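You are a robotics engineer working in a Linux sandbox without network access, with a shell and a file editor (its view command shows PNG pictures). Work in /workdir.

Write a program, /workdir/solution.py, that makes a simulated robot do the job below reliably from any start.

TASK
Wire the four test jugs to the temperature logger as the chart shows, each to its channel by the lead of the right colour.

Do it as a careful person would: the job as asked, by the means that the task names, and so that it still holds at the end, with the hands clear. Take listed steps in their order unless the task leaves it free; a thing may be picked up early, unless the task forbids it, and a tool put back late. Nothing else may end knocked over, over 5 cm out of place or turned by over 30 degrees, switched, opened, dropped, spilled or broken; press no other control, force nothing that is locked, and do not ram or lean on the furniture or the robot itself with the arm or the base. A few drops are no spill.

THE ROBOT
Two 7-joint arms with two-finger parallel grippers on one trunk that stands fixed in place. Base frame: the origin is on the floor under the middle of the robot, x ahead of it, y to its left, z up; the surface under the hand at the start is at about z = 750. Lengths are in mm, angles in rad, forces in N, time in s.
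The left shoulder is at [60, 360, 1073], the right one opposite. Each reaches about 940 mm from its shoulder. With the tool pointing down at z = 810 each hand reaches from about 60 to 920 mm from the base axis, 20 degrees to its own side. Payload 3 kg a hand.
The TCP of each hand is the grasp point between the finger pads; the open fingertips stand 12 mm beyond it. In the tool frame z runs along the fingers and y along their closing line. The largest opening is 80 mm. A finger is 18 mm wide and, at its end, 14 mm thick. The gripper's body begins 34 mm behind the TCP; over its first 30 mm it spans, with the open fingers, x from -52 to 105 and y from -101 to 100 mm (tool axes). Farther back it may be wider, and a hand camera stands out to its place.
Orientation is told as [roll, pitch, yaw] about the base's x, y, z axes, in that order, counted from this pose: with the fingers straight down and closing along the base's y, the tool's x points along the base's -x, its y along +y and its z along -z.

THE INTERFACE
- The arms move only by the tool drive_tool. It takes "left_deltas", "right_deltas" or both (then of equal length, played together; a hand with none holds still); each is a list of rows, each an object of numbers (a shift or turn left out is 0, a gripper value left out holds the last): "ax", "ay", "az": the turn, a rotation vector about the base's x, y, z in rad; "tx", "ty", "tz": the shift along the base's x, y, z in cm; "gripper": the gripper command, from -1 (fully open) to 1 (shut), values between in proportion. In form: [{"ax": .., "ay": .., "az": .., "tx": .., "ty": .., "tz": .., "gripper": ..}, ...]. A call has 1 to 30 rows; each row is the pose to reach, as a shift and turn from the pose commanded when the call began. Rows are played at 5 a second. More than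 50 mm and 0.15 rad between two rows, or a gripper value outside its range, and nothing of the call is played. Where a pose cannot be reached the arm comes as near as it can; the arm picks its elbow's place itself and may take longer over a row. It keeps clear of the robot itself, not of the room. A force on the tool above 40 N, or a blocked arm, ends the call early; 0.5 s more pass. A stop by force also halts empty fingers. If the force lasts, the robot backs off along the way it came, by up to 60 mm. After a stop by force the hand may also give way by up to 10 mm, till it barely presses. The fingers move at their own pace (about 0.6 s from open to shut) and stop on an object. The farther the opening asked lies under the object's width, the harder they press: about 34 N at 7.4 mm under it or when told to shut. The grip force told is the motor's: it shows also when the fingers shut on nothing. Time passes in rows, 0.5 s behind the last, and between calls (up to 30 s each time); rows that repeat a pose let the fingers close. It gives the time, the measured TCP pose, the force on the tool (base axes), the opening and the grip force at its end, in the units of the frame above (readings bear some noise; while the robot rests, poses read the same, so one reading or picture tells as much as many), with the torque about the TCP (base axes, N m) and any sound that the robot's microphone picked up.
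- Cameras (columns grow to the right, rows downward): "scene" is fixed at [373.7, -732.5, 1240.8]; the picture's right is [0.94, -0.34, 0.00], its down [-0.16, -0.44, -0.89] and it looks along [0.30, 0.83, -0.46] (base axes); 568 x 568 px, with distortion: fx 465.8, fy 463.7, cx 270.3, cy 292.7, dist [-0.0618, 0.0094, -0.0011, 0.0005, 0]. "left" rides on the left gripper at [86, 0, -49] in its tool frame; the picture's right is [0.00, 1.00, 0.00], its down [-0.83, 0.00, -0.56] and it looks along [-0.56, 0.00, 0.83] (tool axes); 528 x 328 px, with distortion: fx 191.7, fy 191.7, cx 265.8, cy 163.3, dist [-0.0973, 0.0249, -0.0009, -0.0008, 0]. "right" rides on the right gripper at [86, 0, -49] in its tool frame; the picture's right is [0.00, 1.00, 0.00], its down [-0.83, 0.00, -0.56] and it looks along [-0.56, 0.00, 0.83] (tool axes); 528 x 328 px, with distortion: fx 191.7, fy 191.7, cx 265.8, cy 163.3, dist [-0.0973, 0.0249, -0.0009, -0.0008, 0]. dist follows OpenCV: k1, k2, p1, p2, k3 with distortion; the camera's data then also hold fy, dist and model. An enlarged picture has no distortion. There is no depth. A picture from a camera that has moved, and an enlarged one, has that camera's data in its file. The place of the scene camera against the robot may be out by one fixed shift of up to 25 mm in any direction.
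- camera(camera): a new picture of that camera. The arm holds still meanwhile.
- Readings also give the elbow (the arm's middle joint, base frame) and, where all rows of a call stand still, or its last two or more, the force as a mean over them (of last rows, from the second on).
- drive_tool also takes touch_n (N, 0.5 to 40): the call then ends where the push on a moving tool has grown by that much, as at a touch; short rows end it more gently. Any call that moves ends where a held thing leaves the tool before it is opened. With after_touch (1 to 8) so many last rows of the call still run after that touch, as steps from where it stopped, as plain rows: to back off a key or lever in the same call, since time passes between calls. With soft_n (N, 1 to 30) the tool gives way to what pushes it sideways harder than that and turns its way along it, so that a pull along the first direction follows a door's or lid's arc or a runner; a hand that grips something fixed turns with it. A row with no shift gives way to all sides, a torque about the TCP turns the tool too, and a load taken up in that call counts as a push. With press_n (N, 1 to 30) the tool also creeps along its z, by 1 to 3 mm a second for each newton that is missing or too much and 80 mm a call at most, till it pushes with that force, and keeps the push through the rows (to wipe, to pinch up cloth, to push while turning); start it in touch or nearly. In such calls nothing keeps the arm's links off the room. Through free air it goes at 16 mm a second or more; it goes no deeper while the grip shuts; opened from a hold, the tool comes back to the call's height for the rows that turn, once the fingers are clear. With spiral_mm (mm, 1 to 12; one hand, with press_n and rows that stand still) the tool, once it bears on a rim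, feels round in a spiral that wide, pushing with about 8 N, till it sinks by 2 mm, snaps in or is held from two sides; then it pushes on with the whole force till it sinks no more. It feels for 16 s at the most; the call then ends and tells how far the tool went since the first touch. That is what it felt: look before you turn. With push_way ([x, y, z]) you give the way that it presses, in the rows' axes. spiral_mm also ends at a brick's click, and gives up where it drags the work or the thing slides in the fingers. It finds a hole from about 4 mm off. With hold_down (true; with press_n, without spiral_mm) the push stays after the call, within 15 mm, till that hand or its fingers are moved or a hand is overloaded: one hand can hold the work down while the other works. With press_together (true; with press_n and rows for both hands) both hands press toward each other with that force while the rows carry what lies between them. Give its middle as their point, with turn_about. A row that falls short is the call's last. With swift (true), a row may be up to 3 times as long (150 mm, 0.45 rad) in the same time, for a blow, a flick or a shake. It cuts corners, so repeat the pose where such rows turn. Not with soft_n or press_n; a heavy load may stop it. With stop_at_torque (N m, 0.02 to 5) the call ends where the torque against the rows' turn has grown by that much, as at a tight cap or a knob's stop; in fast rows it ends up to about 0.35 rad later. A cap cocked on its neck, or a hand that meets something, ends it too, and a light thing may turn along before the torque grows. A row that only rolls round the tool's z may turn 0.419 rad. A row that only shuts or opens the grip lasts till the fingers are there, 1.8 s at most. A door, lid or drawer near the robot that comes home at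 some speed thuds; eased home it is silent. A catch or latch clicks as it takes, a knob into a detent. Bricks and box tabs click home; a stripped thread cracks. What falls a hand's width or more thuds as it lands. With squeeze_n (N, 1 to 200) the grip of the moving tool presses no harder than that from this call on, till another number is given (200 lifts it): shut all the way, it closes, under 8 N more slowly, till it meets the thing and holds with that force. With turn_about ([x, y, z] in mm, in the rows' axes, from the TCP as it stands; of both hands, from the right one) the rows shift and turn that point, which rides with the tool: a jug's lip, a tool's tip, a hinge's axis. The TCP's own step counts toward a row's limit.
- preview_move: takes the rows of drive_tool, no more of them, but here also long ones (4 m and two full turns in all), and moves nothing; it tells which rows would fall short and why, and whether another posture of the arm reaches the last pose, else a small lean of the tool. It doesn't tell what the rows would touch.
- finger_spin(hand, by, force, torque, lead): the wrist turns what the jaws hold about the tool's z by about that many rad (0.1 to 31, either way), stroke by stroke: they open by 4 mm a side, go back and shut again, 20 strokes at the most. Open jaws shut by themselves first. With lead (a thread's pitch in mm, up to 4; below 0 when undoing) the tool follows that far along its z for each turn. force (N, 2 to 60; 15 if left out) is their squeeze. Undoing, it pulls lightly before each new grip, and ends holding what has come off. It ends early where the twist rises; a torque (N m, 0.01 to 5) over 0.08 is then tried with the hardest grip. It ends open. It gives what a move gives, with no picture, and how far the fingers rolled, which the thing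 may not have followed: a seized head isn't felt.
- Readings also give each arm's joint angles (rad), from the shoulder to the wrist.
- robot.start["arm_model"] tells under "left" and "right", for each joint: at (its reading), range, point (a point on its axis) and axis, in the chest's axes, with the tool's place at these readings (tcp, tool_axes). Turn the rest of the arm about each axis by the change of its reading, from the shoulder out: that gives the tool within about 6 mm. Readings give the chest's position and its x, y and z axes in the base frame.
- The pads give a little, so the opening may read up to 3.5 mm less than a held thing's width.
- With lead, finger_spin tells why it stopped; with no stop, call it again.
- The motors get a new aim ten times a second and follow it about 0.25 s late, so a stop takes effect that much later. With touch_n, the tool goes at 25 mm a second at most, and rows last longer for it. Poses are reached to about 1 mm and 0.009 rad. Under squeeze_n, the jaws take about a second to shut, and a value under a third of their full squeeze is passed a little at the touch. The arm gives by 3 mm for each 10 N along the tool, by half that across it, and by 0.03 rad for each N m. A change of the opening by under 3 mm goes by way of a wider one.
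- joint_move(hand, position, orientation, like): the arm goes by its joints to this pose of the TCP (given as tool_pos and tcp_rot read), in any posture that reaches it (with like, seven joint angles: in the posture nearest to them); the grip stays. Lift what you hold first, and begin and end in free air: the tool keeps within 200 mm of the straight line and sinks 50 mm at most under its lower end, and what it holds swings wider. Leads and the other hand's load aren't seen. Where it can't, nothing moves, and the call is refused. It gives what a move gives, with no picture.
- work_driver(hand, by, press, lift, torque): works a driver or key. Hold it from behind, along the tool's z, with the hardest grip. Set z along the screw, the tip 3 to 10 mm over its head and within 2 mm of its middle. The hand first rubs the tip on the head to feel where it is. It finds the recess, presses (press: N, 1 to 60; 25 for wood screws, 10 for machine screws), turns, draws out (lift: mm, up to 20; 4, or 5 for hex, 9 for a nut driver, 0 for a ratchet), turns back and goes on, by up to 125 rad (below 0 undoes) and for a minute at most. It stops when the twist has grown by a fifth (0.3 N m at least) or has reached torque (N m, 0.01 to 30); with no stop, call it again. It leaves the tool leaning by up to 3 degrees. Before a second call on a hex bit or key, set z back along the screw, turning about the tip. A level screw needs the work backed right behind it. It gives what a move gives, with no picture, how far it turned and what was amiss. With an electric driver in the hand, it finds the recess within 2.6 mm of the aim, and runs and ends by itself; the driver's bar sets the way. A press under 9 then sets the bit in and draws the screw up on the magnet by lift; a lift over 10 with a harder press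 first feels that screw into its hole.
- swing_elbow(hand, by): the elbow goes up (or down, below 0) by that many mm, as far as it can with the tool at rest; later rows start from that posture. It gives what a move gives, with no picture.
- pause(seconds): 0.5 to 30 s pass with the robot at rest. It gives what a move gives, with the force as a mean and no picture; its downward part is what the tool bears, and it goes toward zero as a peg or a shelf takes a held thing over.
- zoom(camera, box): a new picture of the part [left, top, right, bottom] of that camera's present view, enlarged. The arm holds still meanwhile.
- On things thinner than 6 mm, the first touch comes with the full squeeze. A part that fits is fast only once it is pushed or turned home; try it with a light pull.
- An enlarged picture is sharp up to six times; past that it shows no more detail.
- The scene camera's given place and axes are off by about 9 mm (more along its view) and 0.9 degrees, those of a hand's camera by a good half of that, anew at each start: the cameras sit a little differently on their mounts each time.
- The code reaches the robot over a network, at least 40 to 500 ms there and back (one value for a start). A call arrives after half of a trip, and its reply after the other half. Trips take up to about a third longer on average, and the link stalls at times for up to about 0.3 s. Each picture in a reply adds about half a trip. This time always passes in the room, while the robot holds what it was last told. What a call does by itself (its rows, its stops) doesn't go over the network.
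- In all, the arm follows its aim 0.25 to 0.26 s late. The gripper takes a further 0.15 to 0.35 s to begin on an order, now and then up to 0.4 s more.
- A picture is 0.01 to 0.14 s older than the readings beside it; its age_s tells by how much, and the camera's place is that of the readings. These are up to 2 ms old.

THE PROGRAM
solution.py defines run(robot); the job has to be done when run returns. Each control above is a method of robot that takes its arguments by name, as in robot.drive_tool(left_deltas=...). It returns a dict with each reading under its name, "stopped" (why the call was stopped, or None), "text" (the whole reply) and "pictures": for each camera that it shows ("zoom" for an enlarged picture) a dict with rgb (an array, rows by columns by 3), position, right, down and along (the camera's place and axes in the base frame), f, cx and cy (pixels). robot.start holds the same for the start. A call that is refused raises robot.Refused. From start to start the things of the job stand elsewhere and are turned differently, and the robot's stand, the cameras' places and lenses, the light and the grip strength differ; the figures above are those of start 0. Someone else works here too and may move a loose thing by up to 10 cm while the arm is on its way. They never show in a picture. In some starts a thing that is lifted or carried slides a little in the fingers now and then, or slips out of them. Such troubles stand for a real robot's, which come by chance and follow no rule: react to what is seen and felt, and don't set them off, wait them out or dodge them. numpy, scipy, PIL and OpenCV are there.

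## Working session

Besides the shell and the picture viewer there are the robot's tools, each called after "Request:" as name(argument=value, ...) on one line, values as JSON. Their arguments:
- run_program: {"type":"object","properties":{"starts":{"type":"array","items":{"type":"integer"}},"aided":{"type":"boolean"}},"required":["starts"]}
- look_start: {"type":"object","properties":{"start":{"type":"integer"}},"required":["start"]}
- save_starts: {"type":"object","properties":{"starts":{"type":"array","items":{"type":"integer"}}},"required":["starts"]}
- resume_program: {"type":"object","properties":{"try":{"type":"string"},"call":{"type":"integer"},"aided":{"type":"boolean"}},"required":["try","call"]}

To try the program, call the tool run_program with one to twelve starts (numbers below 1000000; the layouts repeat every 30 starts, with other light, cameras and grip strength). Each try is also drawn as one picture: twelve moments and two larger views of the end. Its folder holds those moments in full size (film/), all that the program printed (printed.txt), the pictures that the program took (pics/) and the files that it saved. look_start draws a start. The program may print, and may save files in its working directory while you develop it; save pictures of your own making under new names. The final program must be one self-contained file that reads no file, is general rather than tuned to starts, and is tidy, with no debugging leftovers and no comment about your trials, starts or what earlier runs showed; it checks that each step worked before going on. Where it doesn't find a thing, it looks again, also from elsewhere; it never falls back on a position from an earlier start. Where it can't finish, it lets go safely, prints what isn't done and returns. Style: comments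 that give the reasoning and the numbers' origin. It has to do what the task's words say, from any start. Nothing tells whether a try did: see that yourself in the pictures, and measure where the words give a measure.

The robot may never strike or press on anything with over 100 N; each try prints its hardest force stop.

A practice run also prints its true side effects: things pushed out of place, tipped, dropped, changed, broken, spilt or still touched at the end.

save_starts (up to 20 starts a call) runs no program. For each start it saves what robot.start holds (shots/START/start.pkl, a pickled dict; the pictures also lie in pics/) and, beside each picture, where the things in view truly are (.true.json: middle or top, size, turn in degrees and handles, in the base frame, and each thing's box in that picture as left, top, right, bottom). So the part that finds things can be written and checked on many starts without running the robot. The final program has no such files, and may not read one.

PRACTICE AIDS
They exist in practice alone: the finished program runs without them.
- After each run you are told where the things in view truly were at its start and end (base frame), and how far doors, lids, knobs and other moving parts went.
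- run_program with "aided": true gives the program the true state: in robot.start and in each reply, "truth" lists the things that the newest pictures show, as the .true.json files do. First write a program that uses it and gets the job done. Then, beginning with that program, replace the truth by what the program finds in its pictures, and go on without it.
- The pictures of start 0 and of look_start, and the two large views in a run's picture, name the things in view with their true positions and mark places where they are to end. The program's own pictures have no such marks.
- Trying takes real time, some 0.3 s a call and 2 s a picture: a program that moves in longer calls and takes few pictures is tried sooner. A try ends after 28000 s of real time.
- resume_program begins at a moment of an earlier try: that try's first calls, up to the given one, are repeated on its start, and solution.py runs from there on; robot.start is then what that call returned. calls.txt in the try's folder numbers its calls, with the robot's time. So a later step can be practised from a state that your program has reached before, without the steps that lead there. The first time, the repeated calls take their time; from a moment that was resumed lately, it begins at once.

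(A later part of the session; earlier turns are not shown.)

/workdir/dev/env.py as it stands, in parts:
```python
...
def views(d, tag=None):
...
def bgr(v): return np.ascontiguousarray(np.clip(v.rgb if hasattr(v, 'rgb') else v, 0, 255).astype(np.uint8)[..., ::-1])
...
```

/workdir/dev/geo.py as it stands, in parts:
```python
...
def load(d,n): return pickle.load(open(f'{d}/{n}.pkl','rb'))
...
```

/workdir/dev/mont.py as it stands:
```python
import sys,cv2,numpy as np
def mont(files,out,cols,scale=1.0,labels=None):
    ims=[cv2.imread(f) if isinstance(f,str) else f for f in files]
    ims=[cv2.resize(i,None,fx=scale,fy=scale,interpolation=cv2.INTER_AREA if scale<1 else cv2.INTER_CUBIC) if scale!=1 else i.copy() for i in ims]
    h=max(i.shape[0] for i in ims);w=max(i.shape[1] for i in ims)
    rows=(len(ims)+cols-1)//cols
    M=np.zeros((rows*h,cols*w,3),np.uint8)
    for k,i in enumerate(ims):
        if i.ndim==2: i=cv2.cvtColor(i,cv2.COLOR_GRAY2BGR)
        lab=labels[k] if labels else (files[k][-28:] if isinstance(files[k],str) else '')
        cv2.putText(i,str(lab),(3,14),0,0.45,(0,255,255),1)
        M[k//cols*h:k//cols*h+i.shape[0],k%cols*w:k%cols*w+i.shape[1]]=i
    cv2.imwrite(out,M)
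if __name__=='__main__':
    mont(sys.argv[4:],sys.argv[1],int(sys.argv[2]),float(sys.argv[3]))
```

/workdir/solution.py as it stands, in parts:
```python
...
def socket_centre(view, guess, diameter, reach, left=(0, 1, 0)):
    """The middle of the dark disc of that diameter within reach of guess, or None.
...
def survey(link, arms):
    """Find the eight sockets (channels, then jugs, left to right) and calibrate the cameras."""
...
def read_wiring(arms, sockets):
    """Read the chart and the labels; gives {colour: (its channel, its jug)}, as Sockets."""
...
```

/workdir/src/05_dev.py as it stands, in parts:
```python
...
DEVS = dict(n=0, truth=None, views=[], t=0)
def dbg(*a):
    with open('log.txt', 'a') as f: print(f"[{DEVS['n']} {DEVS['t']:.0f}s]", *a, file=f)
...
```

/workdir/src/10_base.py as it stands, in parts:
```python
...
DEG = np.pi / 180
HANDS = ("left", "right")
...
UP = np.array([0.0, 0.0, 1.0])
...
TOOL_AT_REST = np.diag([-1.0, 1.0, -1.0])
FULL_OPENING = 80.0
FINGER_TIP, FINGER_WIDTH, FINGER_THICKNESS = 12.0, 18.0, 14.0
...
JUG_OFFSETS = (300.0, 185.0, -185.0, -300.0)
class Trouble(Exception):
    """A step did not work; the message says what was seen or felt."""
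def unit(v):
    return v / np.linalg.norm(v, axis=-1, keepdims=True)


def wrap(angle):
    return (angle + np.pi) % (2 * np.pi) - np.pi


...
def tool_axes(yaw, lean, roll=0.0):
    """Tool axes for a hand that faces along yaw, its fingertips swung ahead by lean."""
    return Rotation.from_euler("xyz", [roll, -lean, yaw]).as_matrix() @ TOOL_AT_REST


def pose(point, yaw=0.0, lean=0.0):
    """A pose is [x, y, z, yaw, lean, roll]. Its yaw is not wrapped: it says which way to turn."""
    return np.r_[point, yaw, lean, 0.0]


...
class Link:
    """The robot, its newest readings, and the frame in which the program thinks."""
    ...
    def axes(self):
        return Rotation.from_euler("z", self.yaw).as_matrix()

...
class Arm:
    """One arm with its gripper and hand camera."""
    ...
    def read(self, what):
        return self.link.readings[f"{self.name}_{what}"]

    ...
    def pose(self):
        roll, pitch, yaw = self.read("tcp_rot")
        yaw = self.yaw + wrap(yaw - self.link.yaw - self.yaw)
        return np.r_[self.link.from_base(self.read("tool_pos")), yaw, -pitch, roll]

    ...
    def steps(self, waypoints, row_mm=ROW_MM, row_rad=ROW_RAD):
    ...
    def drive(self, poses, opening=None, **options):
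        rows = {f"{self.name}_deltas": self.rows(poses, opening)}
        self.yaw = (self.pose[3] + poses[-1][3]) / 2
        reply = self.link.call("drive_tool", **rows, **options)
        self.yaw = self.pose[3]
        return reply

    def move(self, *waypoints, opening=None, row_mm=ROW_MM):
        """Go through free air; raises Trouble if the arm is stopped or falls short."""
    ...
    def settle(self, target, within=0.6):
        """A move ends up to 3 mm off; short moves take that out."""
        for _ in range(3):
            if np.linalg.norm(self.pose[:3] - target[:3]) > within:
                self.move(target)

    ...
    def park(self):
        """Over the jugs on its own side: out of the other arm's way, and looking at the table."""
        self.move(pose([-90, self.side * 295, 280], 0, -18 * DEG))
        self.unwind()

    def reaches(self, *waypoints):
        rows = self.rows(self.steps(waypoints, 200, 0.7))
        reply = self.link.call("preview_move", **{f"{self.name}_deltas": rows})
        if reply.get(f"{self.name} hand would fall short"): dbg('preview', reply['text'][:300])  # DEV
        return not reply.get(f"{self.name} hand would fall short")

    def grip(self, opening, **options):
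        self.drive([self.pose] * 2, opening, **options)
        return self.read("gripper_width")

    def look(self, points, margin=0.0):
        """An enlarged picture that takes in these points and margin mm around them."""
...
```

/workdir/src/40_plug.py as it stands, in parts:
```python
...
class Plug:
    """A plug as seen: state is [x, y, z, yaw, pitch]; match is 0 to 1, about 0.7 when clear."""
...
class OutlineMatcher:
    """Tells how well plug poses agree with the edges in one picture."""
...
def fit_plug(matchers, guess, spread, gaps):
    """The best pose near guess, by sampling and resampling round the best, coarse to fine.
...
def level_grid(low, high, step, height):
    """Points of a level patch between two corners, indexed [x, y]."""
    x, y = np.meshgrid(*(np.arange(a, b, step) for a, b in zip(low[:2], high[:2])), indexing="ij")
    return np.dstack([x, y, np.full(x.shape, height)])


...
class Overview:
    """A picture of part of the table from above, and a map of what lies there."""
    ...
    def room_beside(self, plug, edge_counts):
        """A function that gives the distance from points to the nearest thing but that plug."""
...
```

```bash
cd /workdir && cat > src/50_grasp.py <<'E'

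# ---------------------------------------------------------------------------- holding plugs

def shifted(hand_pose, by):
    return hand_pose + np.r_[by, 0, 0, 0]


class Hold:
    """One way for one hand to hold a plug, as the hand's pose in the plug's own axes.

    By its sides, the pin is free and the camera sees along it: the hold for plugging in. But the
    hand is 200 mm wide and each finger needs bare table, so a plug near the jugs or near another
    lead is first moved by its two end faces, with the fingertips resting on the cone and the pin.
    """

    def __init__(self, arm, turn=0, lean=15):
        self.arm, self.by_sides = arm, turn == 0
        self.turn = Rotation.from_euler("xyz", [0, -lean * DEG, turn * DEG])
        if self.by_sides:
            # 7 mm behind the middle keeps the hand off the logger when the plug is home.
            self.offset, self.width, self.opening = np.array([-7.0, 0, 7]), 2 * BODY_RADIUS, 26
        else:
            self.offset = self.turn.apply((FINGER_TIP + 4.5) * UP)
            self.width, self.opening = 2 * BODY_END, 43

    def hand_pose(self, place, yaw, pitch=0.0, roll=0.0):
        plug_axes = Rotation.from_euler("xyz", [roll, -pitch, yaw])
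        roll, pitch, yaw = (plug_axes * self.turn).as_euler("xyz")
        middle = -self.arm.side * 40 * DEG      # of the wrist's range, which favours inward turns
        return np.r_[place + plug_axes.apply(self.offset), middle + wrap(yaw - middle), -pitch, roll]

    def on(self, plug):
        """The pose for this plug; a pitch under 3 degrees is within what the fit can tell."""
        return self.hand_pose(plug.place, plug.yaw, plug.pitch * (abs(plug.pitch) > 3 * DEG))

    def holds(self):
        return -4.5 < self.arm.read("gripper_width") - self.width < 2     # the pads give

    def measure(self, view, colour):
        """Update the hold from a picture of the plug in the fingers; returns that plug."""
        now = self.arm.pose
        hand = Rotation.from_matrix(tool_axes(*now[3:]) @ TOOL_AT_REST)
        plug_axes = hand * self.turn.inv()
        roll, pitch, yaw = plug_axes.as_euler("xyz")
        guess = Plug(colour, np.r_[now[:3] - plug_axes.apply(self.offset), yaw, -pitch])
        plug = fit_plug([OutlineMatcher(view, colour)], guess, [5, 1, 3, 1.5, 10],
                        (1.6, 0.8, 0.4, 0.25))
        dbg('in hand', plug, 'guess', guess, 'true', DEV_truth(plug))  # DEV
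        if plug.match < 0.42:
            raise Trouble("the plug cannot be made out in the fingers")
        inverse = Rotation.from_euler("xyz", [roll, -plug.pitch, plug.yaw]).inv()
        self.turn, self.offset = inverse * hand, inverse.apply(now[:3] - plug.place)
        return plug


def hand_hull(opening):
    """Points on the outside of the hand in tool axes: fingers, body, front block and camera."""
    points = [(x, side * (opening / 2 + y), z) for x in (-9, 9) for side in (-1, 1)
              for y, z in ((0, FINGER_TIP), (FINGER_THICKNESS, FINGER_TIP), (26, -34))]
    points += [(x * np.interp(abs(y), (60, 101), (31, 22)), y, z) for x in (-1, 0, 1)
               for y in np.linspace(-101, 101, 15) for z in (-34, -95)]
    points += [(x, y, z) for x, z in ((-52, -45), (-52, -82), (105, -51), (114, -80))
               for y in (-25, 0, 25)]
    return np.array(points)


def rig_clearance(hand_pose, opening, sockets):
    """How far the hand is from the jugs, the logger, the wall and the plugs that are in."""
    x, y, z = (hand_pose[:3] + hand_hull(opening) @ tool_axes(*hand_pose[3:]).T).T
    gaps = [TABLE_END - np.abs(y), np.max([-x, np.abs(y) - 110, z - 96], 0)]
    gaps += [np.maximum(np.hypot(x - 31, y - jug) - 43, z - 238) for jug in JUG_OFFSETS]
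    # The hand comes from above, so the room under a plug is closed to it too.
    gaps += [np.max([-55 - x, np.abs(y - s.place[1]) - 10, z - s.place[2] - 10], 0)
             for s in sockets if s.filled]
    return np.min(gaps)


def footprint(places, yaws, spots):
    """Where spots (along, across) of plugs at these places and yaws lie on the table."""
    turned = np.exp(1j * np.asarray(yaws))[..., None] * (np.array(spots) @ [1, 1j])
    return np.asarray(places)[..., None, :2] + np.stack([turned.real, turned.imag], -1)


FINGER_SPOTS = [(along, side * across) for along in (-13, -4, 5) for across in (14, 20, 26)
                for side in (-1, 1)]


def way_down(target):
    """Waypoints from a hand's parking place to 40 mm short of a pose on the table."""
    hover = shifted(target, -40 * tool_axes(*target[3:])[:, 2])
    high = np.r_[np.clip(hover[0], -200, -150), hover[1], 235, hover[3:]]
    return high, np.r_[min(hover[0], -130), hover[1], 120, hover[3:]], hover


def lower_to_touch(arm, target, past):
    """Feel the way down; heights from the cameras are good to about 3 mm only."""
    above = shifted(target, 7 * UP)
    arm.move(above, row_mm=15)
    arm.settle(above, 0.8)
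    arm.drive(arm.steps([shifted(target, -past * UP)], 1.2), touch_n=2.5)


def pick_up(hold, plug):
    """Take the plug and lift it a little; returns the pose at which it was taken."""
    arm = hold.arm
    arm.move(*way_down(hold.on(plug)), opening=hold.opening, row_mm=35)
    # A second picture from another angle gives the height, and shows if the plug was moved.
    close = OutlineMatcher(arm.look([plug.at(RELIEF_END), plug.at(PIN_END)], 22), plug.colour)
    plug = fit_plug([*plug.matchers, close], plug, [2, 2, 4, 4, 7], (2, 1, 0.6))
    dbg('close', plug, 'true', DEV_truth(plug))  # DEV
    if plug.match < 0.45:
        raise Trouble("the plug is no longer where it was seen")
    target = hold.on(plug)
    lower_to_touch(arm, target, 5)
    dbg('touch at', (arm.pose - target)[:3])  # DEV
    if hold.by_sides:
        arm.move(shifted(arm.pose, 0.8 * UP))
    arm.grip(0)
    taken = arm.pose
    dbg('width', arm.read('gripper_width'))  # DEV
    if not hold.holds():
        arm.grip(hold.opening)
        raise Trouble("the fingers did not close on the plug")
    arm.move(way_down(taken)[-1], row_mm=20)
    return taken


def put_down(hold, target):
    arm = hold.arm
    hover = way_down(target)[-1]
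    arm.move(hover, row_mm=25)
    if not hold.holds():
        raise Trouble("the plug slipped out of the fingers")
    lower_to_touch(arm, target, 6)
    arm.grip(hold.opening)
    arm.move(hover, row_mm=20)


def go_up(arm):
    """From wherever the hand is, back from the rig and up to its parking place."""
    now = arm.pose
    if now[2] < 270:
        back = min(now[0], -130) if now[2] < 200 else now[0]
        arm.move(np.r_[back, now[1], min(now[2] + 90, 275), now[3:]],
                 np.r_[back, now[1], 275, now[3:]])
    arm.park()


# ---------------------------------------------------------------------------- plugging in

def before_socket(hold, socket, depth, roll):
    """The hand's pose when the pin's tip is that deep in the socket."""
    return hold.hand_pose(socket.place + [depth - PIN_END, 0, 0], 0, 0, roll)


def way_to_socket(hold, start, socket, roll):
    """Waypoints from just over the table. Low down, the hand turns well away from the rig."""
    front = shifted(before_socket(hold, socket, -16, roll), -8 * UP)     # so the socket shows
    lifted = np.r_[min(start[0], -135), start[1], 90, start[3:]]
    return (lifted, np.r_[-135, start[1], 125, front[3:]],
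            np.r_[-105, front[1], max(front[2], 125), front[3:]], front)


def push_home(hold, socket, roll):
    """Push in a plug that is lined up with its socket; tells whether it snapped in.

    A pin slides in against under 5 N for its first half, then against about 12 N till it snaps.
    """
    arm, heard = hold.arm, ""
    for depth, force in ((12, 8), (PIN_END - BODY_END + 10, 24)):
        target = before_socket(hold, socket, depth, roll)
        reply = arm.drive(arm.steps([target], 2.0), touch_n=force)
        heard += reply["text"]
        dbg('push', depth, 'reached', round(depth + arm.pose[0] - target[0], 1), arm.read('wrist_force'), bool(reply['stopped']), 'snap' in heard)  # DEV
        if reply["stopped"] and depth + arm.pose[0] - target[0] < 6:
            # The tip bears on the rim: feel round for the hole.
            reply = arm.drive([arm.pose] * 2, press_n=8, spiral_mm=5,
                              push_way=arm.link.axes[:, 0].tolist())
            dbg('SPIRAL', reply['stopped'], arm.pose - target)  # DEV
            if depth + arm.pose[0] - target[0] < 6:
                return False
            hold.offset[1:] += Rotation.from_euler("x", -roll).apply((arm.pose - target)[:3])[1:]
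    return "snap" in heard


def plug_in(hold, socket, roll):
    """Carry the held plug to its socket, push it home and let go."""
    arm = hold.arm
    way = way_to_socket(hold, arm.pose, socket, roll)
    arm.move(*way, row_mm=30)
    for _ in range(3):
        # The plug may have slid in the fingers. Seeing it and the socket in one picture also
        # cancels what is left of the camera's error.
        view = arm.look([arm.pose[:3] - 5 * UP], 26)
        if not hold.holds():
            raise Trouble("the plug slipped out of the fingers")
        hold.measure(view, socket.colour)
        seen = socket_centre(view, socket.place, socket.diameter, 4)
        dbg('socket seen', None if seen is None else seen - socket.place, 'offset', hold.offset)  # DEV
        if seen is not None:
            socket.place = seen
        near = before_socket(hold, socket, -6, roll)
        if not 5 * DEG < near[4] < 35 * DEG or hold.offset[0] > 1:
            raise Trouble("the plug has slid too far in the fingers")
        arm.settle(near)
        if push_home(hold, socket, roll):
            socket.filled = True
            # The arm gives about 1 mm for 4.5 N; take that off before opening.
            arm.drive([shifted(arm.pose, [min(arm.read("wrist_force")[0], 0) / 4.5, 0, 0])])
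            arm.grip(hold.opening)
            arm.move(shifted(arm.pose, [-10, 0, 35]), row_mm=15)
            return
        arm.move(near, way[-1], row_mm=6)
    raise Trouble("the plug did not snap in")
E
cat > src/60_job.py <<'E'

# ---------------------------------------------------------------------------- the job

class Job:
    """Decides which plug goes next, by which hand and which hold."""

    def __init__(self, arms, wiring):
        self.arms, self.wiring = arms, wiring
        self.sockets = [socket for pair in wiring.values() for socket in pair]
        self.rolls = {socket: {} for socket in self.sockets}
        # Tilting a hand about the plug, towards its own shoulder, lets it reach further across.
        for socket, arm in itertools.product(self.sockets, arms):
            for roll in (0, -arm.side * 15 * DEG):
                poses = [before_socket(Hold(arm), socket, depth, roll) for depth in (-60, 45)]
                if arm.side * socket.place[1] > -120 and arm.reaches(*poses):
                    self.rolls[socket][arm] = roll
                    break
        dbg('rolls', {s.name: {a.name: round(r / DEG) for a, r in v.items()} for s, v in self.rolls.items()})  # DEV

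    def arm_at(self, y):
        return self.arms[0 if y > 0 else 1]

    def overview(self, arm, aside=None):
        """Look down from the parking place, or from that far to the hand's own side."""
        if aside is not None:
            arm.move(pose([-90, arm.side * aside, 290], 0, -18 * DEG))
        y = arm.pose[1]
        overview = Overview(arm.look([[TABLE_EDGE - 35, y - 240, 0], [10, y + 240, 0]]))
        if aside is not None:
            arm.park()
        return overview

    def order(self):
        """The sockets in the order in which to fill them.

        Channels go first, as a lead that hangs from a jug bars the hand's way to the table.
        Leads go from the rig outward, so that no loop is hooked round a later lead, and inner
        jugs before outer ones, whose leads pass in front of them.
        """
        overviews = [self.overview(arm) for arm in self.arms]
        distance = {}
        for colour in self.wiring:
            plugs = [plug for overview in overviews for plug in overview.plugs(colour)[:1]]
            dbg('first', plugs)  # DEV
            distance[colour] = -np.mean([plug.place[0] for plug in plugs] or [TABLE_EDGE])
        channels = [self.wiring[colour][0] for colour in sorted(distance, key=distance.get)]
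        return channels + sorted((jug for _, jug in self.wiring.values()),
                                 key=lambda jug: abs(jug.place[1]))

    def find(self, socket):
        """The loose plug for this socket; the channel gets the end further from the jug."""
        jug = self.wiring[socket.colour][1]
        side = np.sign(jug.place[1]) * (1 if socket is jug else -1)
        near, far = self.arm_at(side), self.arm_at(-side)
        for arm, aside in ((near, None), (near, 60), (far, None), (near, 420), (far, 60)):
            overview = self.overview(arm, aside)
            plugs = overview.plugs(socket.colour)[:2]
            dbg('find', socket.name, arm.name, aside, plugs, 'true', [DEV_truth(p) for p in plugs])  # DEV
            if plugs:
                return max(plugs, key=lambda plug: side * plug.place[1]), overview
        raise Trouble(f"no loose {socket.colour} plug is to be seen")

    def is_clear(self, hold, target):
        """Whether the hand can come down to that pose, as far as the rig and the wrist go."""
        return (-160 * DEG < hold.arm.side * target[3] < 118 * DEG
                and hold.arm.side * target[1] > -200
                and all(rig_clearance(p, hold.opening, self.sockets) > 4
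                        for p in (target, *way_down(target))))

    def direct_hold(self, plug, overview, socket):
        """A hold by the sides with which a hand can take the plug to its socket, or None."""
        room = overview.room_beside(plug, edge_counts=False)
        dbg('room', room(footprint(plug.place, plug.yaw, FINGER_SPOTS)).min())  # DEV
        if room(footprint(plug.place, plug.yaw, FINGER_SPOTS)).min() < 2.5:
            return None
        for arm in sorted(self.rolls[socket], key=lambda arm: -arm.side * plug.place[1]):
            hold = Hold(arm)
            target = hold.on(plug)
            if self.is_clear(hold, target) and arm.reaches(*way_down(target), target):
                return hold
        return None

    def better_places(self, plug, overview, socket):
        """Places and yaws from which the plug could be taken by its sides, the best first.

        A cable is springy, so a plug stays put only if it is drawn rather than pushed, and
        points away from where the cable lay some 170 mm behind it.
        """
        anchor = plug.at(-170)
        places = level_grid([TABLE_EDGE + 45, -450], [-70, 451], 6.0, BODY_RADIUS).reshape(-1, 3)
        offsets = (places - anchor)[:, :2]
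        yaws, pull = np.arctan2(offsets[:, 1], offsets[:, 0]), np.hypot(*offsets.T) - 170
        spots = FINGER_SPOTS + [(along, 0) for along in range(-30, 50, 10)]
        room = overview.room_beside(plug, edge_counts=True)(footprint(places, yaws, spots)).min(1)
        cost = (np.linalg.norm(places - plug.place, axis=1) + 3 * np.maximum(-pull, 0)
                + 15 * np.maximum(14 - room, 0))
        takers = [Hold(arm) for arm in self.rolls[socket]]
        for index in np.argsort(cost):
            # The 12 mm and 8 degrees leave room for the plug to roll and turn when let go.
            if any(all(self.is_clear(taker, taker.hand_pose(places[index] + [12, 0, 0], yaw))
                       for yaw in yaws[index] + np.array([-8, 8]) * DEG) for taker in takers):
                dbg('place', places[index], round(yaws[index] / DEG), 'room', room[index], 'pull', pull[index].round())  # DEV
                yield places[index], yaws[index]

    def shift(self, plug, overview, socket):
        """Move a plug that cannot be taken straight to its socket to where it can."""
        own = self.arm_at(plug.place[1])
        holds = [Hold(arm, turn, lean) for arm in (own, self.arm_at(-own.side))
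                 for lean in (15, 23, 30) for turn in (-90, 90)]
        holds = [hold for hold in holds if self.is_clear(hold, hold.on(plug))]
        for place, yaw in itertools.islice(self.better_places(plug, overview, socket), 0, 60, 10):
            for hold in holds:
                source, target = hold.on(plug), hold.hand_pose(place, yaw)
                if self.is_clear(hold, target) and hold.arm.reaches(*way_down(source), source,
                                                                    target):
                    pick_up(hold, plug)
                    put_down(hold, target)
                    return
        raise Trouble("no hand can get at the plug")

    def work_on(self, socket):
        """One step towards filling that socket: plug it in, or bring its plug within reach."""
        plug, overview = self.find(socket)
        hold = self.direct_hold(plug, overview, socket)
        if hold is None:
            self.shift(plug, overview, socket)
            return
        taken = pick_up(hold, plug)
        try:
            plug_in(hold, socket, self.rolls[socket][hold.arm])
        except Trouble:
            if hold.holds():
                way = way_to_socket(Hold(hold.arm), taken, socket, 0)
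                hold.arm.move(*way[-2::-1], row_mm=25)
                put_down(hold, taken)
            raise

    def hands_up(self):
        for arm in self.arms:
            if arm.pose[4] > -10 * DEG or arm.pose[2] < 270:
                if arm.read("gripper_width") < 24:
                    arm.grip(26)
                go_up(arm)

    def fill(self, socket):
        for _ in range(7):
            try:
                self.work_on(socket)
            except Trouble as trouble:
                print(f"{socket.colour} plug for {socket.name}: {trouble}")
                dbg('TROUBLE', socket.name, trouble)  # DEV
            self.hands_up()
            if socket.filled:
                return


def run(robot):
    link = Link(robot)
    arms = [Arm(link, hand) for hand in HANDS]
    sockets = survey(link, arms)
    dbg('origin', link.origin, link.yaw / DEG)  # DEV
    job = Job(arms, read_wiring(arms, sockets))
    for socket in job.order():
        job.fill(socket)
    print([s.name for s in job.sockets if not s.filled])
E
cat >> src/05_dev.py <<'E'
def DEV_truth(p):
    T = [t for t in DEVS.get('plugs') or [] if t['name'] == p.colour and 'tail' in t]
    if not T: return None
    t = min(T, key=lambda t: np.linalg.norm(t['c'] - p.place)); d = unit(t['c'] - t['tail'])
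    return Plug('', np.r_[t['c'] - 9 * d, np.arctan2(d[1], d[0]), np.arcsin(d[2])])
E
python3 - <<'E'
p='/workdir/src/10_base.py'; s=open(p).read()
s=s.replace("self.move(pose([-90, self.side * 295, 280], 0, -18 * DEG))","self.move(pose([-90, self.side * 295, 280], 0, -18 * DEG), opening=FULL_OPENING)")
open(p,'w').write(s)
E
cat > build.sh <<'E'
#!/bin/sh
# dev build: everything; final build: ./build.sh final
cd /workdir
if [ "$1" = final ]; then cat $(ls src/*.py | grep -v 05_dev) | grep -v '# DEV$' > solution.py; else cat src/*.py > solution.py; fi
python3 -m py_compile solution.py && wc -l solution.py
E
chmod +x build.sh; ./build.sh; python3 - <<'E'
import json,glob
for s in range(30):
    for f in glob.glob(f'/workdir/shots/{s}/pics/*.true.json'):
        T=json.load(open(f)); T=T if isinstance(T,list) else T.get('things',T)
        L=[t for t in T if 'logger' in t['name']]
        if L: print(s,L[0].get('centre') or L[0].get('top'),end='; '); break
E
```

```text
1116 solution.py
```

Request:
run_program(starts=[0,1,5,25], aided=true)

```text
start 0: the program ran to its end; ended at 778 s after 447 calls; force stops 0; side effects: none; picture: runs/009_start0/film.png
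truly, at the start (base frame, mm): yellow lead middle [616.0, 52.0, 753.0]; yellow plug middle [651.0, 327.0, 757.0], turned 173.0 degrees; yellow plug middle [579.0, -223.0, 757.0], turned 172.0 degrees; white lead middle [682.0, 16.0, 753.0]; white plug middle [689.0, 293.0, 757.0], turned -175.0 degrees; white plug middle [675.0, -261.0, 757.0], turned 176.0 degrees; red lead middle [506.0, -26.0, 753.0]; red plug middle [500.0, 251.0, 757.0], turned -178.0 degrees; red plug middle [510.0, -302.0, 757.0], turned -180.0 degrees; blue lead middle [575.0, -42.0, 753.0]; blue plug middle [600.0, 234.0, 757.0], turned 175.0 degrees; blue plug middle [548.0, -317.0, 757.0], turned 174.0 degrees
truly, at the end (base frame, mm): yellow lead middle [636.0, 117.0, 834.0]; yellow plug middle [737.0, 250.0, 967.0], turned 90.0 degrees; yellow plug middle [737.0, -25.0, 793.0], turned -102.0 degrees; white lead middle [640.0, 11.0, 886.0]; white plug middle [737.0, 135.0, 967.0], turned -90.0 degrees; white plug middle [737.0, 25.0, 793.0], turned -96.0 degrees; red lead middle [616.0, -213.0, 830.0]; red plug middle [737.0, -125.0, 793.0], turned 92.0 degrees; red plug middle [737.0, -235.0, 967.0], turned -91.0 degrees; blue lead middle [640.0, -166.0, 900.0]; blue plug middle [737.0, -75.0, 793.0], turned 90.0 degrees; blue plug middle [737.0, -350.0, 967.0], turned -91.0 degrees; large steel spring middle [605.0, -620.0, 766.0], turned -90.0 degrees; white pump bellows middle [595.0, -700.0, 770.0], turned -90.0 degrees; marker pen middle [975.0, -490.0, 759.0], turned -70.0 degrees
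[]

start 1: the program ran to its end; ended at 518 s after 305 calls; force stops 0; side effects: none; picture: runs/009_start1/film.png
truly, at the start (base frame, mm): yellow lead middle [502.0, -121.0, 753.0]; yellow plug middle [518.0, 155.0, 757.0], turned 177.0 degrees; yellow plug middle [484.0, -398.0, 757.0], turned 176.0 degrees; white lead middle [618.0, 109.0, 753.0]; white plug middle [604.0, 385.0, 757.0], turned -171.0 degrees; white plug middle [631.0, -168.0, 757.0], turned -179.0 degrees; red lead middle [483.0, -20.0, 753.0]; red plug middle [463.0, 257.0, 757.0], turned -175.0 degrees; red plug middle [505.0, -296.0, 757.0], turned -172.0 degrees; blue lead middle [562.0, 33.0, 753.0]; blue plug middle [558.0, 310.0, 757.0], turned -179.0 degrees; blue plug middle [564.0, -244.0, 757.0], turned 180.0 degrees
truly, at the end (base frame, mm): yellow lead middle [573.0, 137.0, 868.0]; yellow plug middle [687.0, 300.0, 967.0], turned 90.0 degrees; yellow plug middle [686.0, 25.0, 793.0], turned -92.0 degrees; white lead middle [574.0, 181.0, 846.0]; white plug middle [687.0, 185.0, 967.0], turned -91.0 degrees; white plug middle [687.0, 75.0, 793.0], turned -90.0 degrees; red lead middle [570.0, -79.0, 854.0]; red plug middle [687.0, -75.0, 793.0], turned 90.0 degrees; red plug middle [687.0, -185.0, 967.0], turned -91.0 degrees; blue lead middle [595.0, -173.0, 843.0]; blue plug middle [687.0, -25.0, 793.0], turned -93.0 degrees; blue plug middle [687.0, -300.0, 967.0], turned 91.0 degrees; large steel spring middle [555.0, -570.0, 766.0], turned -90.0 degrees; white pump bellows middle [545.0, -650.0, 770.0], turned -90.0 degrees; marker pen middle [925.0, -440.0, 759.0], turned -70.0 degrees
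[]

start 5: the program ran to its end; ended at 568 s after 376 calls; force stops 0; side effects: none; picture: runs/009_start5/film.png
truly, at the start (base frame, mm): yellow lead middle [477.0, 76.0, 753.0]; yellow plug middle [479.0, 353.0, 757.0], turned -180.0 degrees; yellow plug middle [474.0, -201.0, 757.0], turned 179.0 degrees; white lead middle [566.0, 151.0, 753.0]; white plug middle [555.0, 427.0, 757.0], turned -172.0 degrees; white plug middle [576.0, -126.0, 757.0], turned -180.0 degrees; red lead middle [419.0, 138.0, 753.0]; red plug middle [428.0, 414.0, 757.0], turned 179.0 degrees; red plug middle [408.0, -139.0, 757.0], turned 177.0 degrees; blue lead middle [531.0, 53.0, 753.0]; blue plug middle [528.0, 330.0, 757.0], turned -179.0 degrees; blue plug middle [532.0, -224.0, 757.0], turned 180.0 degrees
truly, at the end (base frame, mm): yellow lead middle [522.0, 276.0, 845.0]; yellow plug middle [637.0, 400.0, 967.0], turned 89.0 degrees; yellow plug middle [637.0, 125.0, 793.0], turned 93.0 degrees; white lead middle [525.0, 271.0, 850.0]; white plug middle [637.0, 285.0, 967.0], turned -91.0 degrees; white plug middle [637.0, 175.0, 793.0], turned 97.0 degrees; red lead middle [570.0, -170.0, 888.0]; red plug middle [528.0, -24.0, 759.0], turned 179.0 degrees; red plug middle [637.0, -85.0, 967.0], turned -90.0 degrees; blue lead middle [544.0, -86.0, 822.0]; blue plug middle [637.0, 75.0, 793.0], turned 91.0 degrees; blue plug middle [637.0, -200.0, 967.0], turned -89.0 degrees; large steel spring middle [505.0, -470.0, 766.0], turned -90.0 degrees; white pump bellows middle [495.0, -550.0, 770.0], turned -90.0 degrees; marker pen middle [875.0, -340.0, 759.0], turned -70.0 degrees
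white plug for jug B: the fingers did not close on the plug
blue plug for jug D: the fingers did not close on the plug
[]

start 25: the program crashed; ended at 524 s after 336 calls; force stops 2, the hardest at 60 N; side effects: ht blue lead b is still touched; picture: runs/009_start25/film.png
truly, at the start (base frame, mm): yellow lead middle [566.0, -42.0, 753.0]; yellow plug middle [557.0, 235.0, 757.0], turned -178.0 degrees; yellow plug middle [573.0, -318.0, 757.0], turned -179.0 degrees; white lead middle [665.0, -56.0, 753.0]; white plug middle [678.0, 220.0, 757.0], turned -177.0 degrees; white plug middle [650.0, -333.0, 757.0], turned 175.0 degrees; red lead middle [526.0, 58.0, 753.0]; red plug middle [528.0, 335.0, 757.0], turned -180.0 degrees; red plug middle [523.0, -219.0, 757.0], turned 179.0 degrees; blue lead middle [654.0, 38.0, 753.0]; blue plug middle [669.0, 315.0, 757.0], turned 177.0 degrees; blue plug middle [637.0, -238.0, 757.0], turned 176.0 degrees
truly, at the end (base frame, mm): yellow lead middle [619.0, 174.0, 843.0]; yellow plug middle [737.0, 300.0, 967.0], turned 90.0 degrees; yellow plug middle [737.0, 25.0, 793.0], turned -97.0 degrees; white lead middle [626.0, 171.0, 856.0]; white plug middle [737.0, 185.0, 967.0], turned -91.0 degrees; white plug middle [737.0, 75.0, 793.0], turned 90.0 degrees; red lead middle [631.0, -191.0, 904.0]; red plug middle [736.0, -75.0, 793.0], turned 88.0 degrees; red plug middle [736.0, -185.0, 967.0], turned -89.0 degrees; blue lead middle [557.0, -102.0, 812.0]; blue plug middle [737.0, -25.0, 793.0], turned 94.0 degrees; blue plug middle [595.0, -210.0, 926.0], turned -165.0 degrees; large steel spring middle [605.0, -570.0, 766.0], turned -90.0 degrees
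blue plug for jug D: the plug did not snap in
blue plug for jug D: stopped in row 4 (right hand): the force on the tool passed its limit at 60 N (the readings are from after the stop); the commanded pose is now the measured one
Traceback (most recent call last):
  File "solution.py", line 1115, in run
    job.fill(socket)
    ~~~~~~~~^^^^^^^^
  File "solution.py", line 1103, in fill
    self.hands_up()
    ~~~~~~~~~~~~~^^
  File "solution.py", line 1094, in hands_up
    go_up(arm)
    ~~~~~^^^^^
  File "solution.py", line 881, in go_up
    arm.move(np.r_[back, now[1], min(now[2] + 90, 275), now[3:]],
    ~~~~~~~~^^^^^^^^^^^^^^^^^^^^^^^^^^^^^^^^^^^^^^^^^^^^^^^^^^^^^
  File "solution.py", line 204, in move
    raise Trouble(reply["stopped"])
<run_path>.Trouble: stopped in row 5 (right hand): the force on the tool passed its limit at 56 N (the readings are from after the stop); the commanded pose is now the measured one
```

```bash
cd /workdir; cut -c1-190 runs/009_start1/log.txt | sed -n '5,50p'; grep -c . runs/009_start*/log.txt; grep -h "joint_move\|'like'" runs/009_start*/trace.txt | wc -l
```

```text
[45 66s] read [0.92 0.81 0.96 0.94] [-0.12  0.62  0.55  0.66]
[45 66s] read [0.82 0.87 0.75 0.71] [0.51 0.36 0.16 0.46]
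[45 66s] rolls {'channel 2': {'left': 0, 'right': 0}, 'jug A': {'left': 0}, 'channel 1': {'left': 0, 'right': 0}, 'jug B': {'left': 0}, 'channel 4': {'left': 0, 'right': 0}, 'jug C': {'right
[47 66s] first [<yellow [-177.7  144.4    7.7] 86 -3.5 m0.74>, <yellow [-210.7 -387.7    7.9] -94 0.0 m0.75>]
[47 66s] first [<white [-89.9 376.7   7.5] 93 0.2 m0.96>, <white [ -65.  -157.7    7.6] -87 0.8 m0.75>]
[47 66s] first [<red [-230.2  247.3    8.1] 94 1.0 m0.83>, <red [-191.5 -284.8    7.9] -82 -0.5 m0.72>]
[47 66s] first [<blue [-136.4  299.5    7.9] 91 1.5 m0.76>, <blue [-131.9 -232.6    7.9] -90 -0.8 m0.67>]
[48 66s] find channel 1 right None [<white [ -65.  -157.7    7.6] -87 0.6 m0.75>] true [< [ -65.4 -159.2    6.6] -87 0.0 m0.00>]
[48 66s] room 4.25791
[48 66s] place [-141.  -348.     7.5] -101 room 18.033644 pull 197.0
[50 82s] close <white [ -65.5 -158.5    8.5] -87 0.1 m0.93> true < [ -65.4 -159.2    6.6] -87 0.0 m0.00>
[53 88s] touch at [-0.02 -0.69 -2.13]
[54 89s] width 33.1
[63 104s] find channel 1 right None [<white [-137.7 -347.8    7.8] -100 0.0 m0.79>] true [< [-138.7 -349.2    7.3] -101 1.6 m0.00>]
[63 104s] room 15.570506
[65 112s] close <white [-137.7 -347.4    8. ] -100 -0.1 m0.68> true < [-138.7 -349.2    7.3] -101 1.6 m0.00>
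[68 118s] touch at [-0.5   0.79 -0.87]
[70 120s] width 13.7
[74 130s] in hand <white [-61.6  71.2  35.2] 0 1.1 m0.59> guess <white [-63.9  71.9  35.1] 0 0.0 m0.00> true < [-62.4  71.8  35.3] -0 1.6 m0.00>
[74 130s] socket seen [ 0.   -0.52 -0.45] offset [-9.13  0.76  7.1 ]
[78 137s] push 12 reached 11.1 [-4.1, -2.1, 2.5] False False
[79 140s] push 40.0 reached 35.0 [-17.1, -6.3, 3.6] False True
[86 152s] find channel 3 left None [<blue [-135.2  299.9    7.9] 91 1.3 m0.76>] true [< [-135.6  301.     7.3] 91 1.6 m0.00>]
[86 152s] room 13.907134
[88 158s] close <blue [-135.5  299.7    9.1] 90 0.0 m0.79> true < [-135.6  301.     7.3] 91 1.6 m0.00>
[92 165s] touch at [-1.67  0.07 -2.31]
[94 168s] width 14.2
[98 176s] in hand <blue [-61.1 -26.   35.5] 1 1.0 m0.67> guess <blue [-61.8 -26.3  36. ] 0 -0.1 m0.00> true < [-61.6 -26.2  35.6] -0 0.0 m0.00>
[98 176s] socket seen [ 0.   -0.2   0.06] offset [-7.62 -0.18  7.62]
[102 182s] push 12 reached 1.2 [-1.4, 0.5, 0.2] True False
[103 187s] SPIRAL stopped in row 2 (left hand): it sank and bears again, or is held from two sides; the commanded pose is now the measured one [ 6.21  0.98 -0.09 -0.01  0.    0.01]
[104 190s] push 40.0 reached 30.6 [0.4, -0.4, -0.6] True True
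[110 198s] find channel 2 right None [<yellow [-210.3 -388.4    7.9] -94 -0.0 m0.76>] true [< [-211.  -388.9    7.3] -93 1.6 m0.00>]
[110 198s] room 25.937506
[112 204s] close <yellow [-210.5 -388.     7.7] -93 0.1 m0.68> true < [-211.  -388.9    7.3] -93 1.6 m0.00>
[115 210s] touch at [ 0.19 -0.73 -0.93]
[117 212s] width 13.8
[121 222s] in hand <yellow [-64.6  25.3  34.2] -0 0.7 m0.68> guess <yellow [-62.9  25.7  34.9] 0 -0.1 m0.00> true < [-63.5  25.8  33.6] -0 0.0 m0.00>
[121 222s] socket seen [ 0.   -0.3  -0.99] offset [-5.2   0.34  7.72]
[125 228s] push 12 reached 12.3 [-2.8, -2.2, 2.4] False False
[126 232s] push 40.0 reached 31.1 [6.1, 0.9, -2.4] True True
[132 241s] find channel 4 left None [<red [-231.1  247.1    8.1] 95 1.1 m0.81>] true [< [-232.3  248.2    7.3] 95 1.6 m0.00>]
[132 241s] room 6.0371275
[134 248s] close <red [-231.8  247.9    7.1] 94 1.6 m0.74> true < [-232.3  248.2    7.3] 95 1.6 m0.00>
[138 254s] touch at [ 1.03 -0.13 -0.27]
[140 257s] width 13.8
runs/009_start0/log.txt:143
runs/009_start1/log.txt:103
runs/009_start25/log.txt:129
runs/009_start5/log.txt:134
27
```

```bash
cd /workdir && cat > dev/ov.py <<'E'
import sys; sys.path.insert(0,'/workdir/dev')
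from env import *
# usage: ov.py run tag cols scale [n0 n1]
a=sys.argv; V=views(a[1],None if a[2]=='all' else a[2])
if len(a)>5: V=[v for v in V if int(a[5])<=v.n<=int(a[6])]
mont([bgr(v) for v in V],'/workdir/v/'+(a[7] if len(a)>7 else 'a')+'.png',int(a[3]),float(a[4]),[f"{v.n} {v.d['hand'][0]}" for v in V]); print(len(V))
E
python3 dev/ov.py 009_start25 overview 4 0.55; tail -22 runs/009_start25/log.txt | cut -c1-200
```

```text
16
[273 456s] touch at [-0.72  0.69  1.42]
[275 459s] width 13.6
[278 464s] in hand <blue [ -61.8 -298.5  207.5] -0 -1.0 m0.63> guess <blue [ -61.3 -298.8  208.8] -0 -0.1 m0.00> true < [ -61.4 -299.2  205. ] 0 0.0 m0.00>
[278 464s] socket seen [ 0.    0.29 -0.23] offset [-6.68 -0.38  8.18]
[280 468s] push 12 reached 10.9 [-2.2, -0.8, -1.5] False False
[281 471s] push 40.0 reached 26.5 [-5.0, -1.1, -1.2] True False
[283 474s] in hand <blue [ -63.4 -298.9  210. ] -1 -0.9 m0.62> guess <blue [ -61.4 -299.6  209.7] -0 -0.3 m0.00> true < [ -60.4 -300.2  207. ] 0 0.0 m0.00>
[283 474s] socket seen [0.   0.32 0.06] offset [-4.74 -1.16  7.83]
[285 477s] push 12 reached 11.1 [-2.7, -1.8, -0.8] False False
[286 480s] push 40.0 reached 24.8 [-5.6, -0.5, 0.5] True False
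[288 483s] in hand <blue [ -63.6 -298.3  208.4] -1 -0.9 m0.63> guess <blue [ -63.6 -298.   208.3] -1 -0.6 m0.00> true < [ -61.4 -299.2  205. ] 0 0.0 m0.00>
[288 483s] socket seen [ 0.   -0.24 -0.03] offset [-4.77 -0.85  7.8 ]
[290 487s] push 12 reached 12.1 [-2.4, -0.7, -0.6] False False
[291 490s] push 40.0 reached 25.0 [-4.5, -0.6, 1.1] True False
[299 504s] TROUBLE jug D the plug did not snap in
[302 508s] find jug D right None [<blue [-105.8 -185.7    7.8] -53 1.1 m0.57>] true [< [-109.7 -193.2    5.6] 6 2.3 m0.00>]
[302 508s] room 0.0
[302 508s] place [-171.  -246.     7.5] -80 room 17.286295 pull 30.0
[304 512s] close <blue [-107.3 -184.7    9.2] -53 -2.2 m0.92> true < [-109.7 -193.2    5.6] 6 2.3 m0.00>
[306 516s] touch at [ 0.11 -0.36 -4.9 ]
[307 518s] width 32.6
[309 522s] TROUBLE jug D stopped in row 4 (right hand): the force on the tool passed its limit at 60 N (the readings are from after the stop); the commanded pose is now the measured one
```

View /workdir/v/a.png

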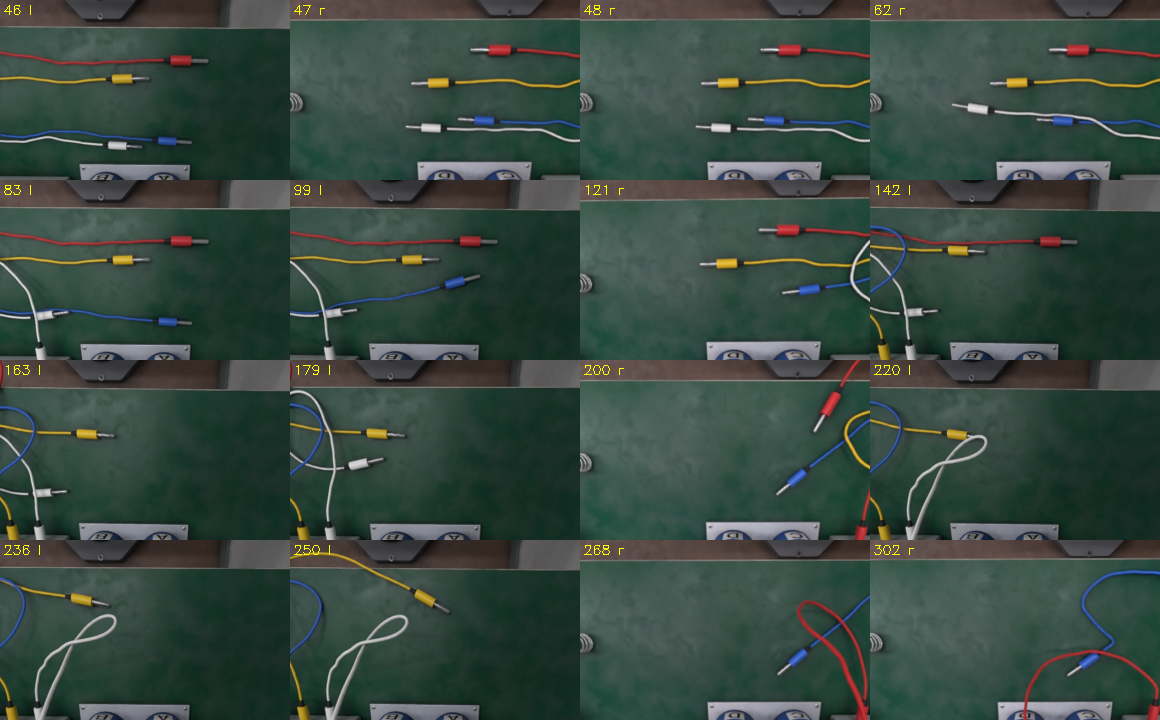

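```bash
cd /workdir && awk '$1>=276 && $1<=282 || $1>=305' runs/009_start25/trace.txt | cut -c1-250; ls runs/009_start25/film; python3 - <<'E'
import cv2
a=cv2.imread('/workdir/runs/009_start25/film.png'); print(a.shape)
cv2.imwrite('/workdir/v/b.png',a)
E
python3 dev/ov.py 009_start5 overview 4 0.5 130 999
```

```text
276 459.8 r [-123.7 -173.1   55.4] [-48. -15.   0.] F [-0.6, -0.2, -0.4] w 13.6 [ 0.3  0.5  0.   2.1 -0.6  0.5  1.7] el -289  
277 463.7 r [ -68.3 -298.8  215.8] [ -0. -15.  -0.] F [-1.3, 0.0, 0.0] w 13.5 [-0.2  0.2  0.3  2.1 -0.2  0.5  0.3] el -371  
279 465.0 r [ -58.9 -299.6  225.8] [  0. -16.   0.] F [-0.5, 0.5, -0.8] w 13.5 [-0.2  0.2  0.4  2.1 -0.2  0.5  0.2] el -372  
280 467.7 r [ -42.  -300.3  225.6] [  0. -16.   0.] F [-2.2, -0.8, -1.5] w 13.5 [-0.2  0.3  0.3  2.  -0.2  0.6  0.2] el -376 {'touch_n': 8} 
281 471.1 r [ -26.4 -300.1  225.1] [  0. -15.  -0.] F [-5.0, -1.1, -1.2] w 13.5 [-0.3  0.3  0.4  2.  -0.3  0.6  0.3] el -380 {'touch_n': 24} ["stopped in row 14 (right hand): the force on the tool changed by as much as was asked; the commanded pose n
282 473.5 r [ -68.  -300.   217.9] [ -0. -16.   0.] F [0.1, -0.5, -1.4] w 13.5 [-0.3  0.2  0.4  2.1 -0.2  0.5  0.3] el -374  
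305 513.7 r [-110.6 -187.5   31.9] [ 37. -15.  -0.] F [0.0, -0.1, -0.2] w 42.8 [ 0.1  0.6  0.2  2.2  0.1  0.1 -0.5] el -316  
306 516.4 r [-110.6 -187.6   20.2] [ 37. -15.   0.] F [-0.5, 0.3, 0.7] w 42.8 [ 0.1  0.6  0.2  2.2  0.1  0.1 -0.5] el -319 {'touch_n': 2.5} 
307 518.4 r [-110.4 -187.1   20.6] [ 37. -15.   0.] F [0.3, 0.0, 1.2] w 32.6 [ 0.1  0.6  0.2  2.2  0.1  0.1 -0.5] el -319  
308 519.6 r [-119.  -193.8   57.6] [ 37. -15.   0.] F [0.3, 0.2, -0.7] w 32.6 [ 0.1  0.5  0.2  2.2  0.1  0.2 -0.5] el -324  
309 522.1 r [-158.4 -211.3   66.9] [ 22. -14.  -3.] F [6.9, 8.8, -1.0] w 32.6 [ 0.4  0.4 -0.1  2.4  0.1  0.1 -0.1] el -290  ['stops so far: 1, the hardest at 60 N', 'stopped in row 4 (right hand): the force on the tool passed its limit at 60 N (the r
310 523.6 r [-157.3 -203.6  187.3] [ 23. -14.  -3.] F [1.0, 0.6, -0.9] w 32.6 [ 0.5  0.1 -0.2  2.4 -0.   0.4 -0.1] el -323  ['stops so far: 2, the hardest at 60 N', 'stopped in row 5 (right hand): the force on the tool passed its limit at 56 N (the r
00_0s.png
01_25s.png
02_48s.png
03_75s.png
04_98s.png
05_129s.png
06_178s.png
07_221s.png
08_277s.png
09_344s.png
10_426s.png
11_524s.png
(1000, 1280, 3)
11
```

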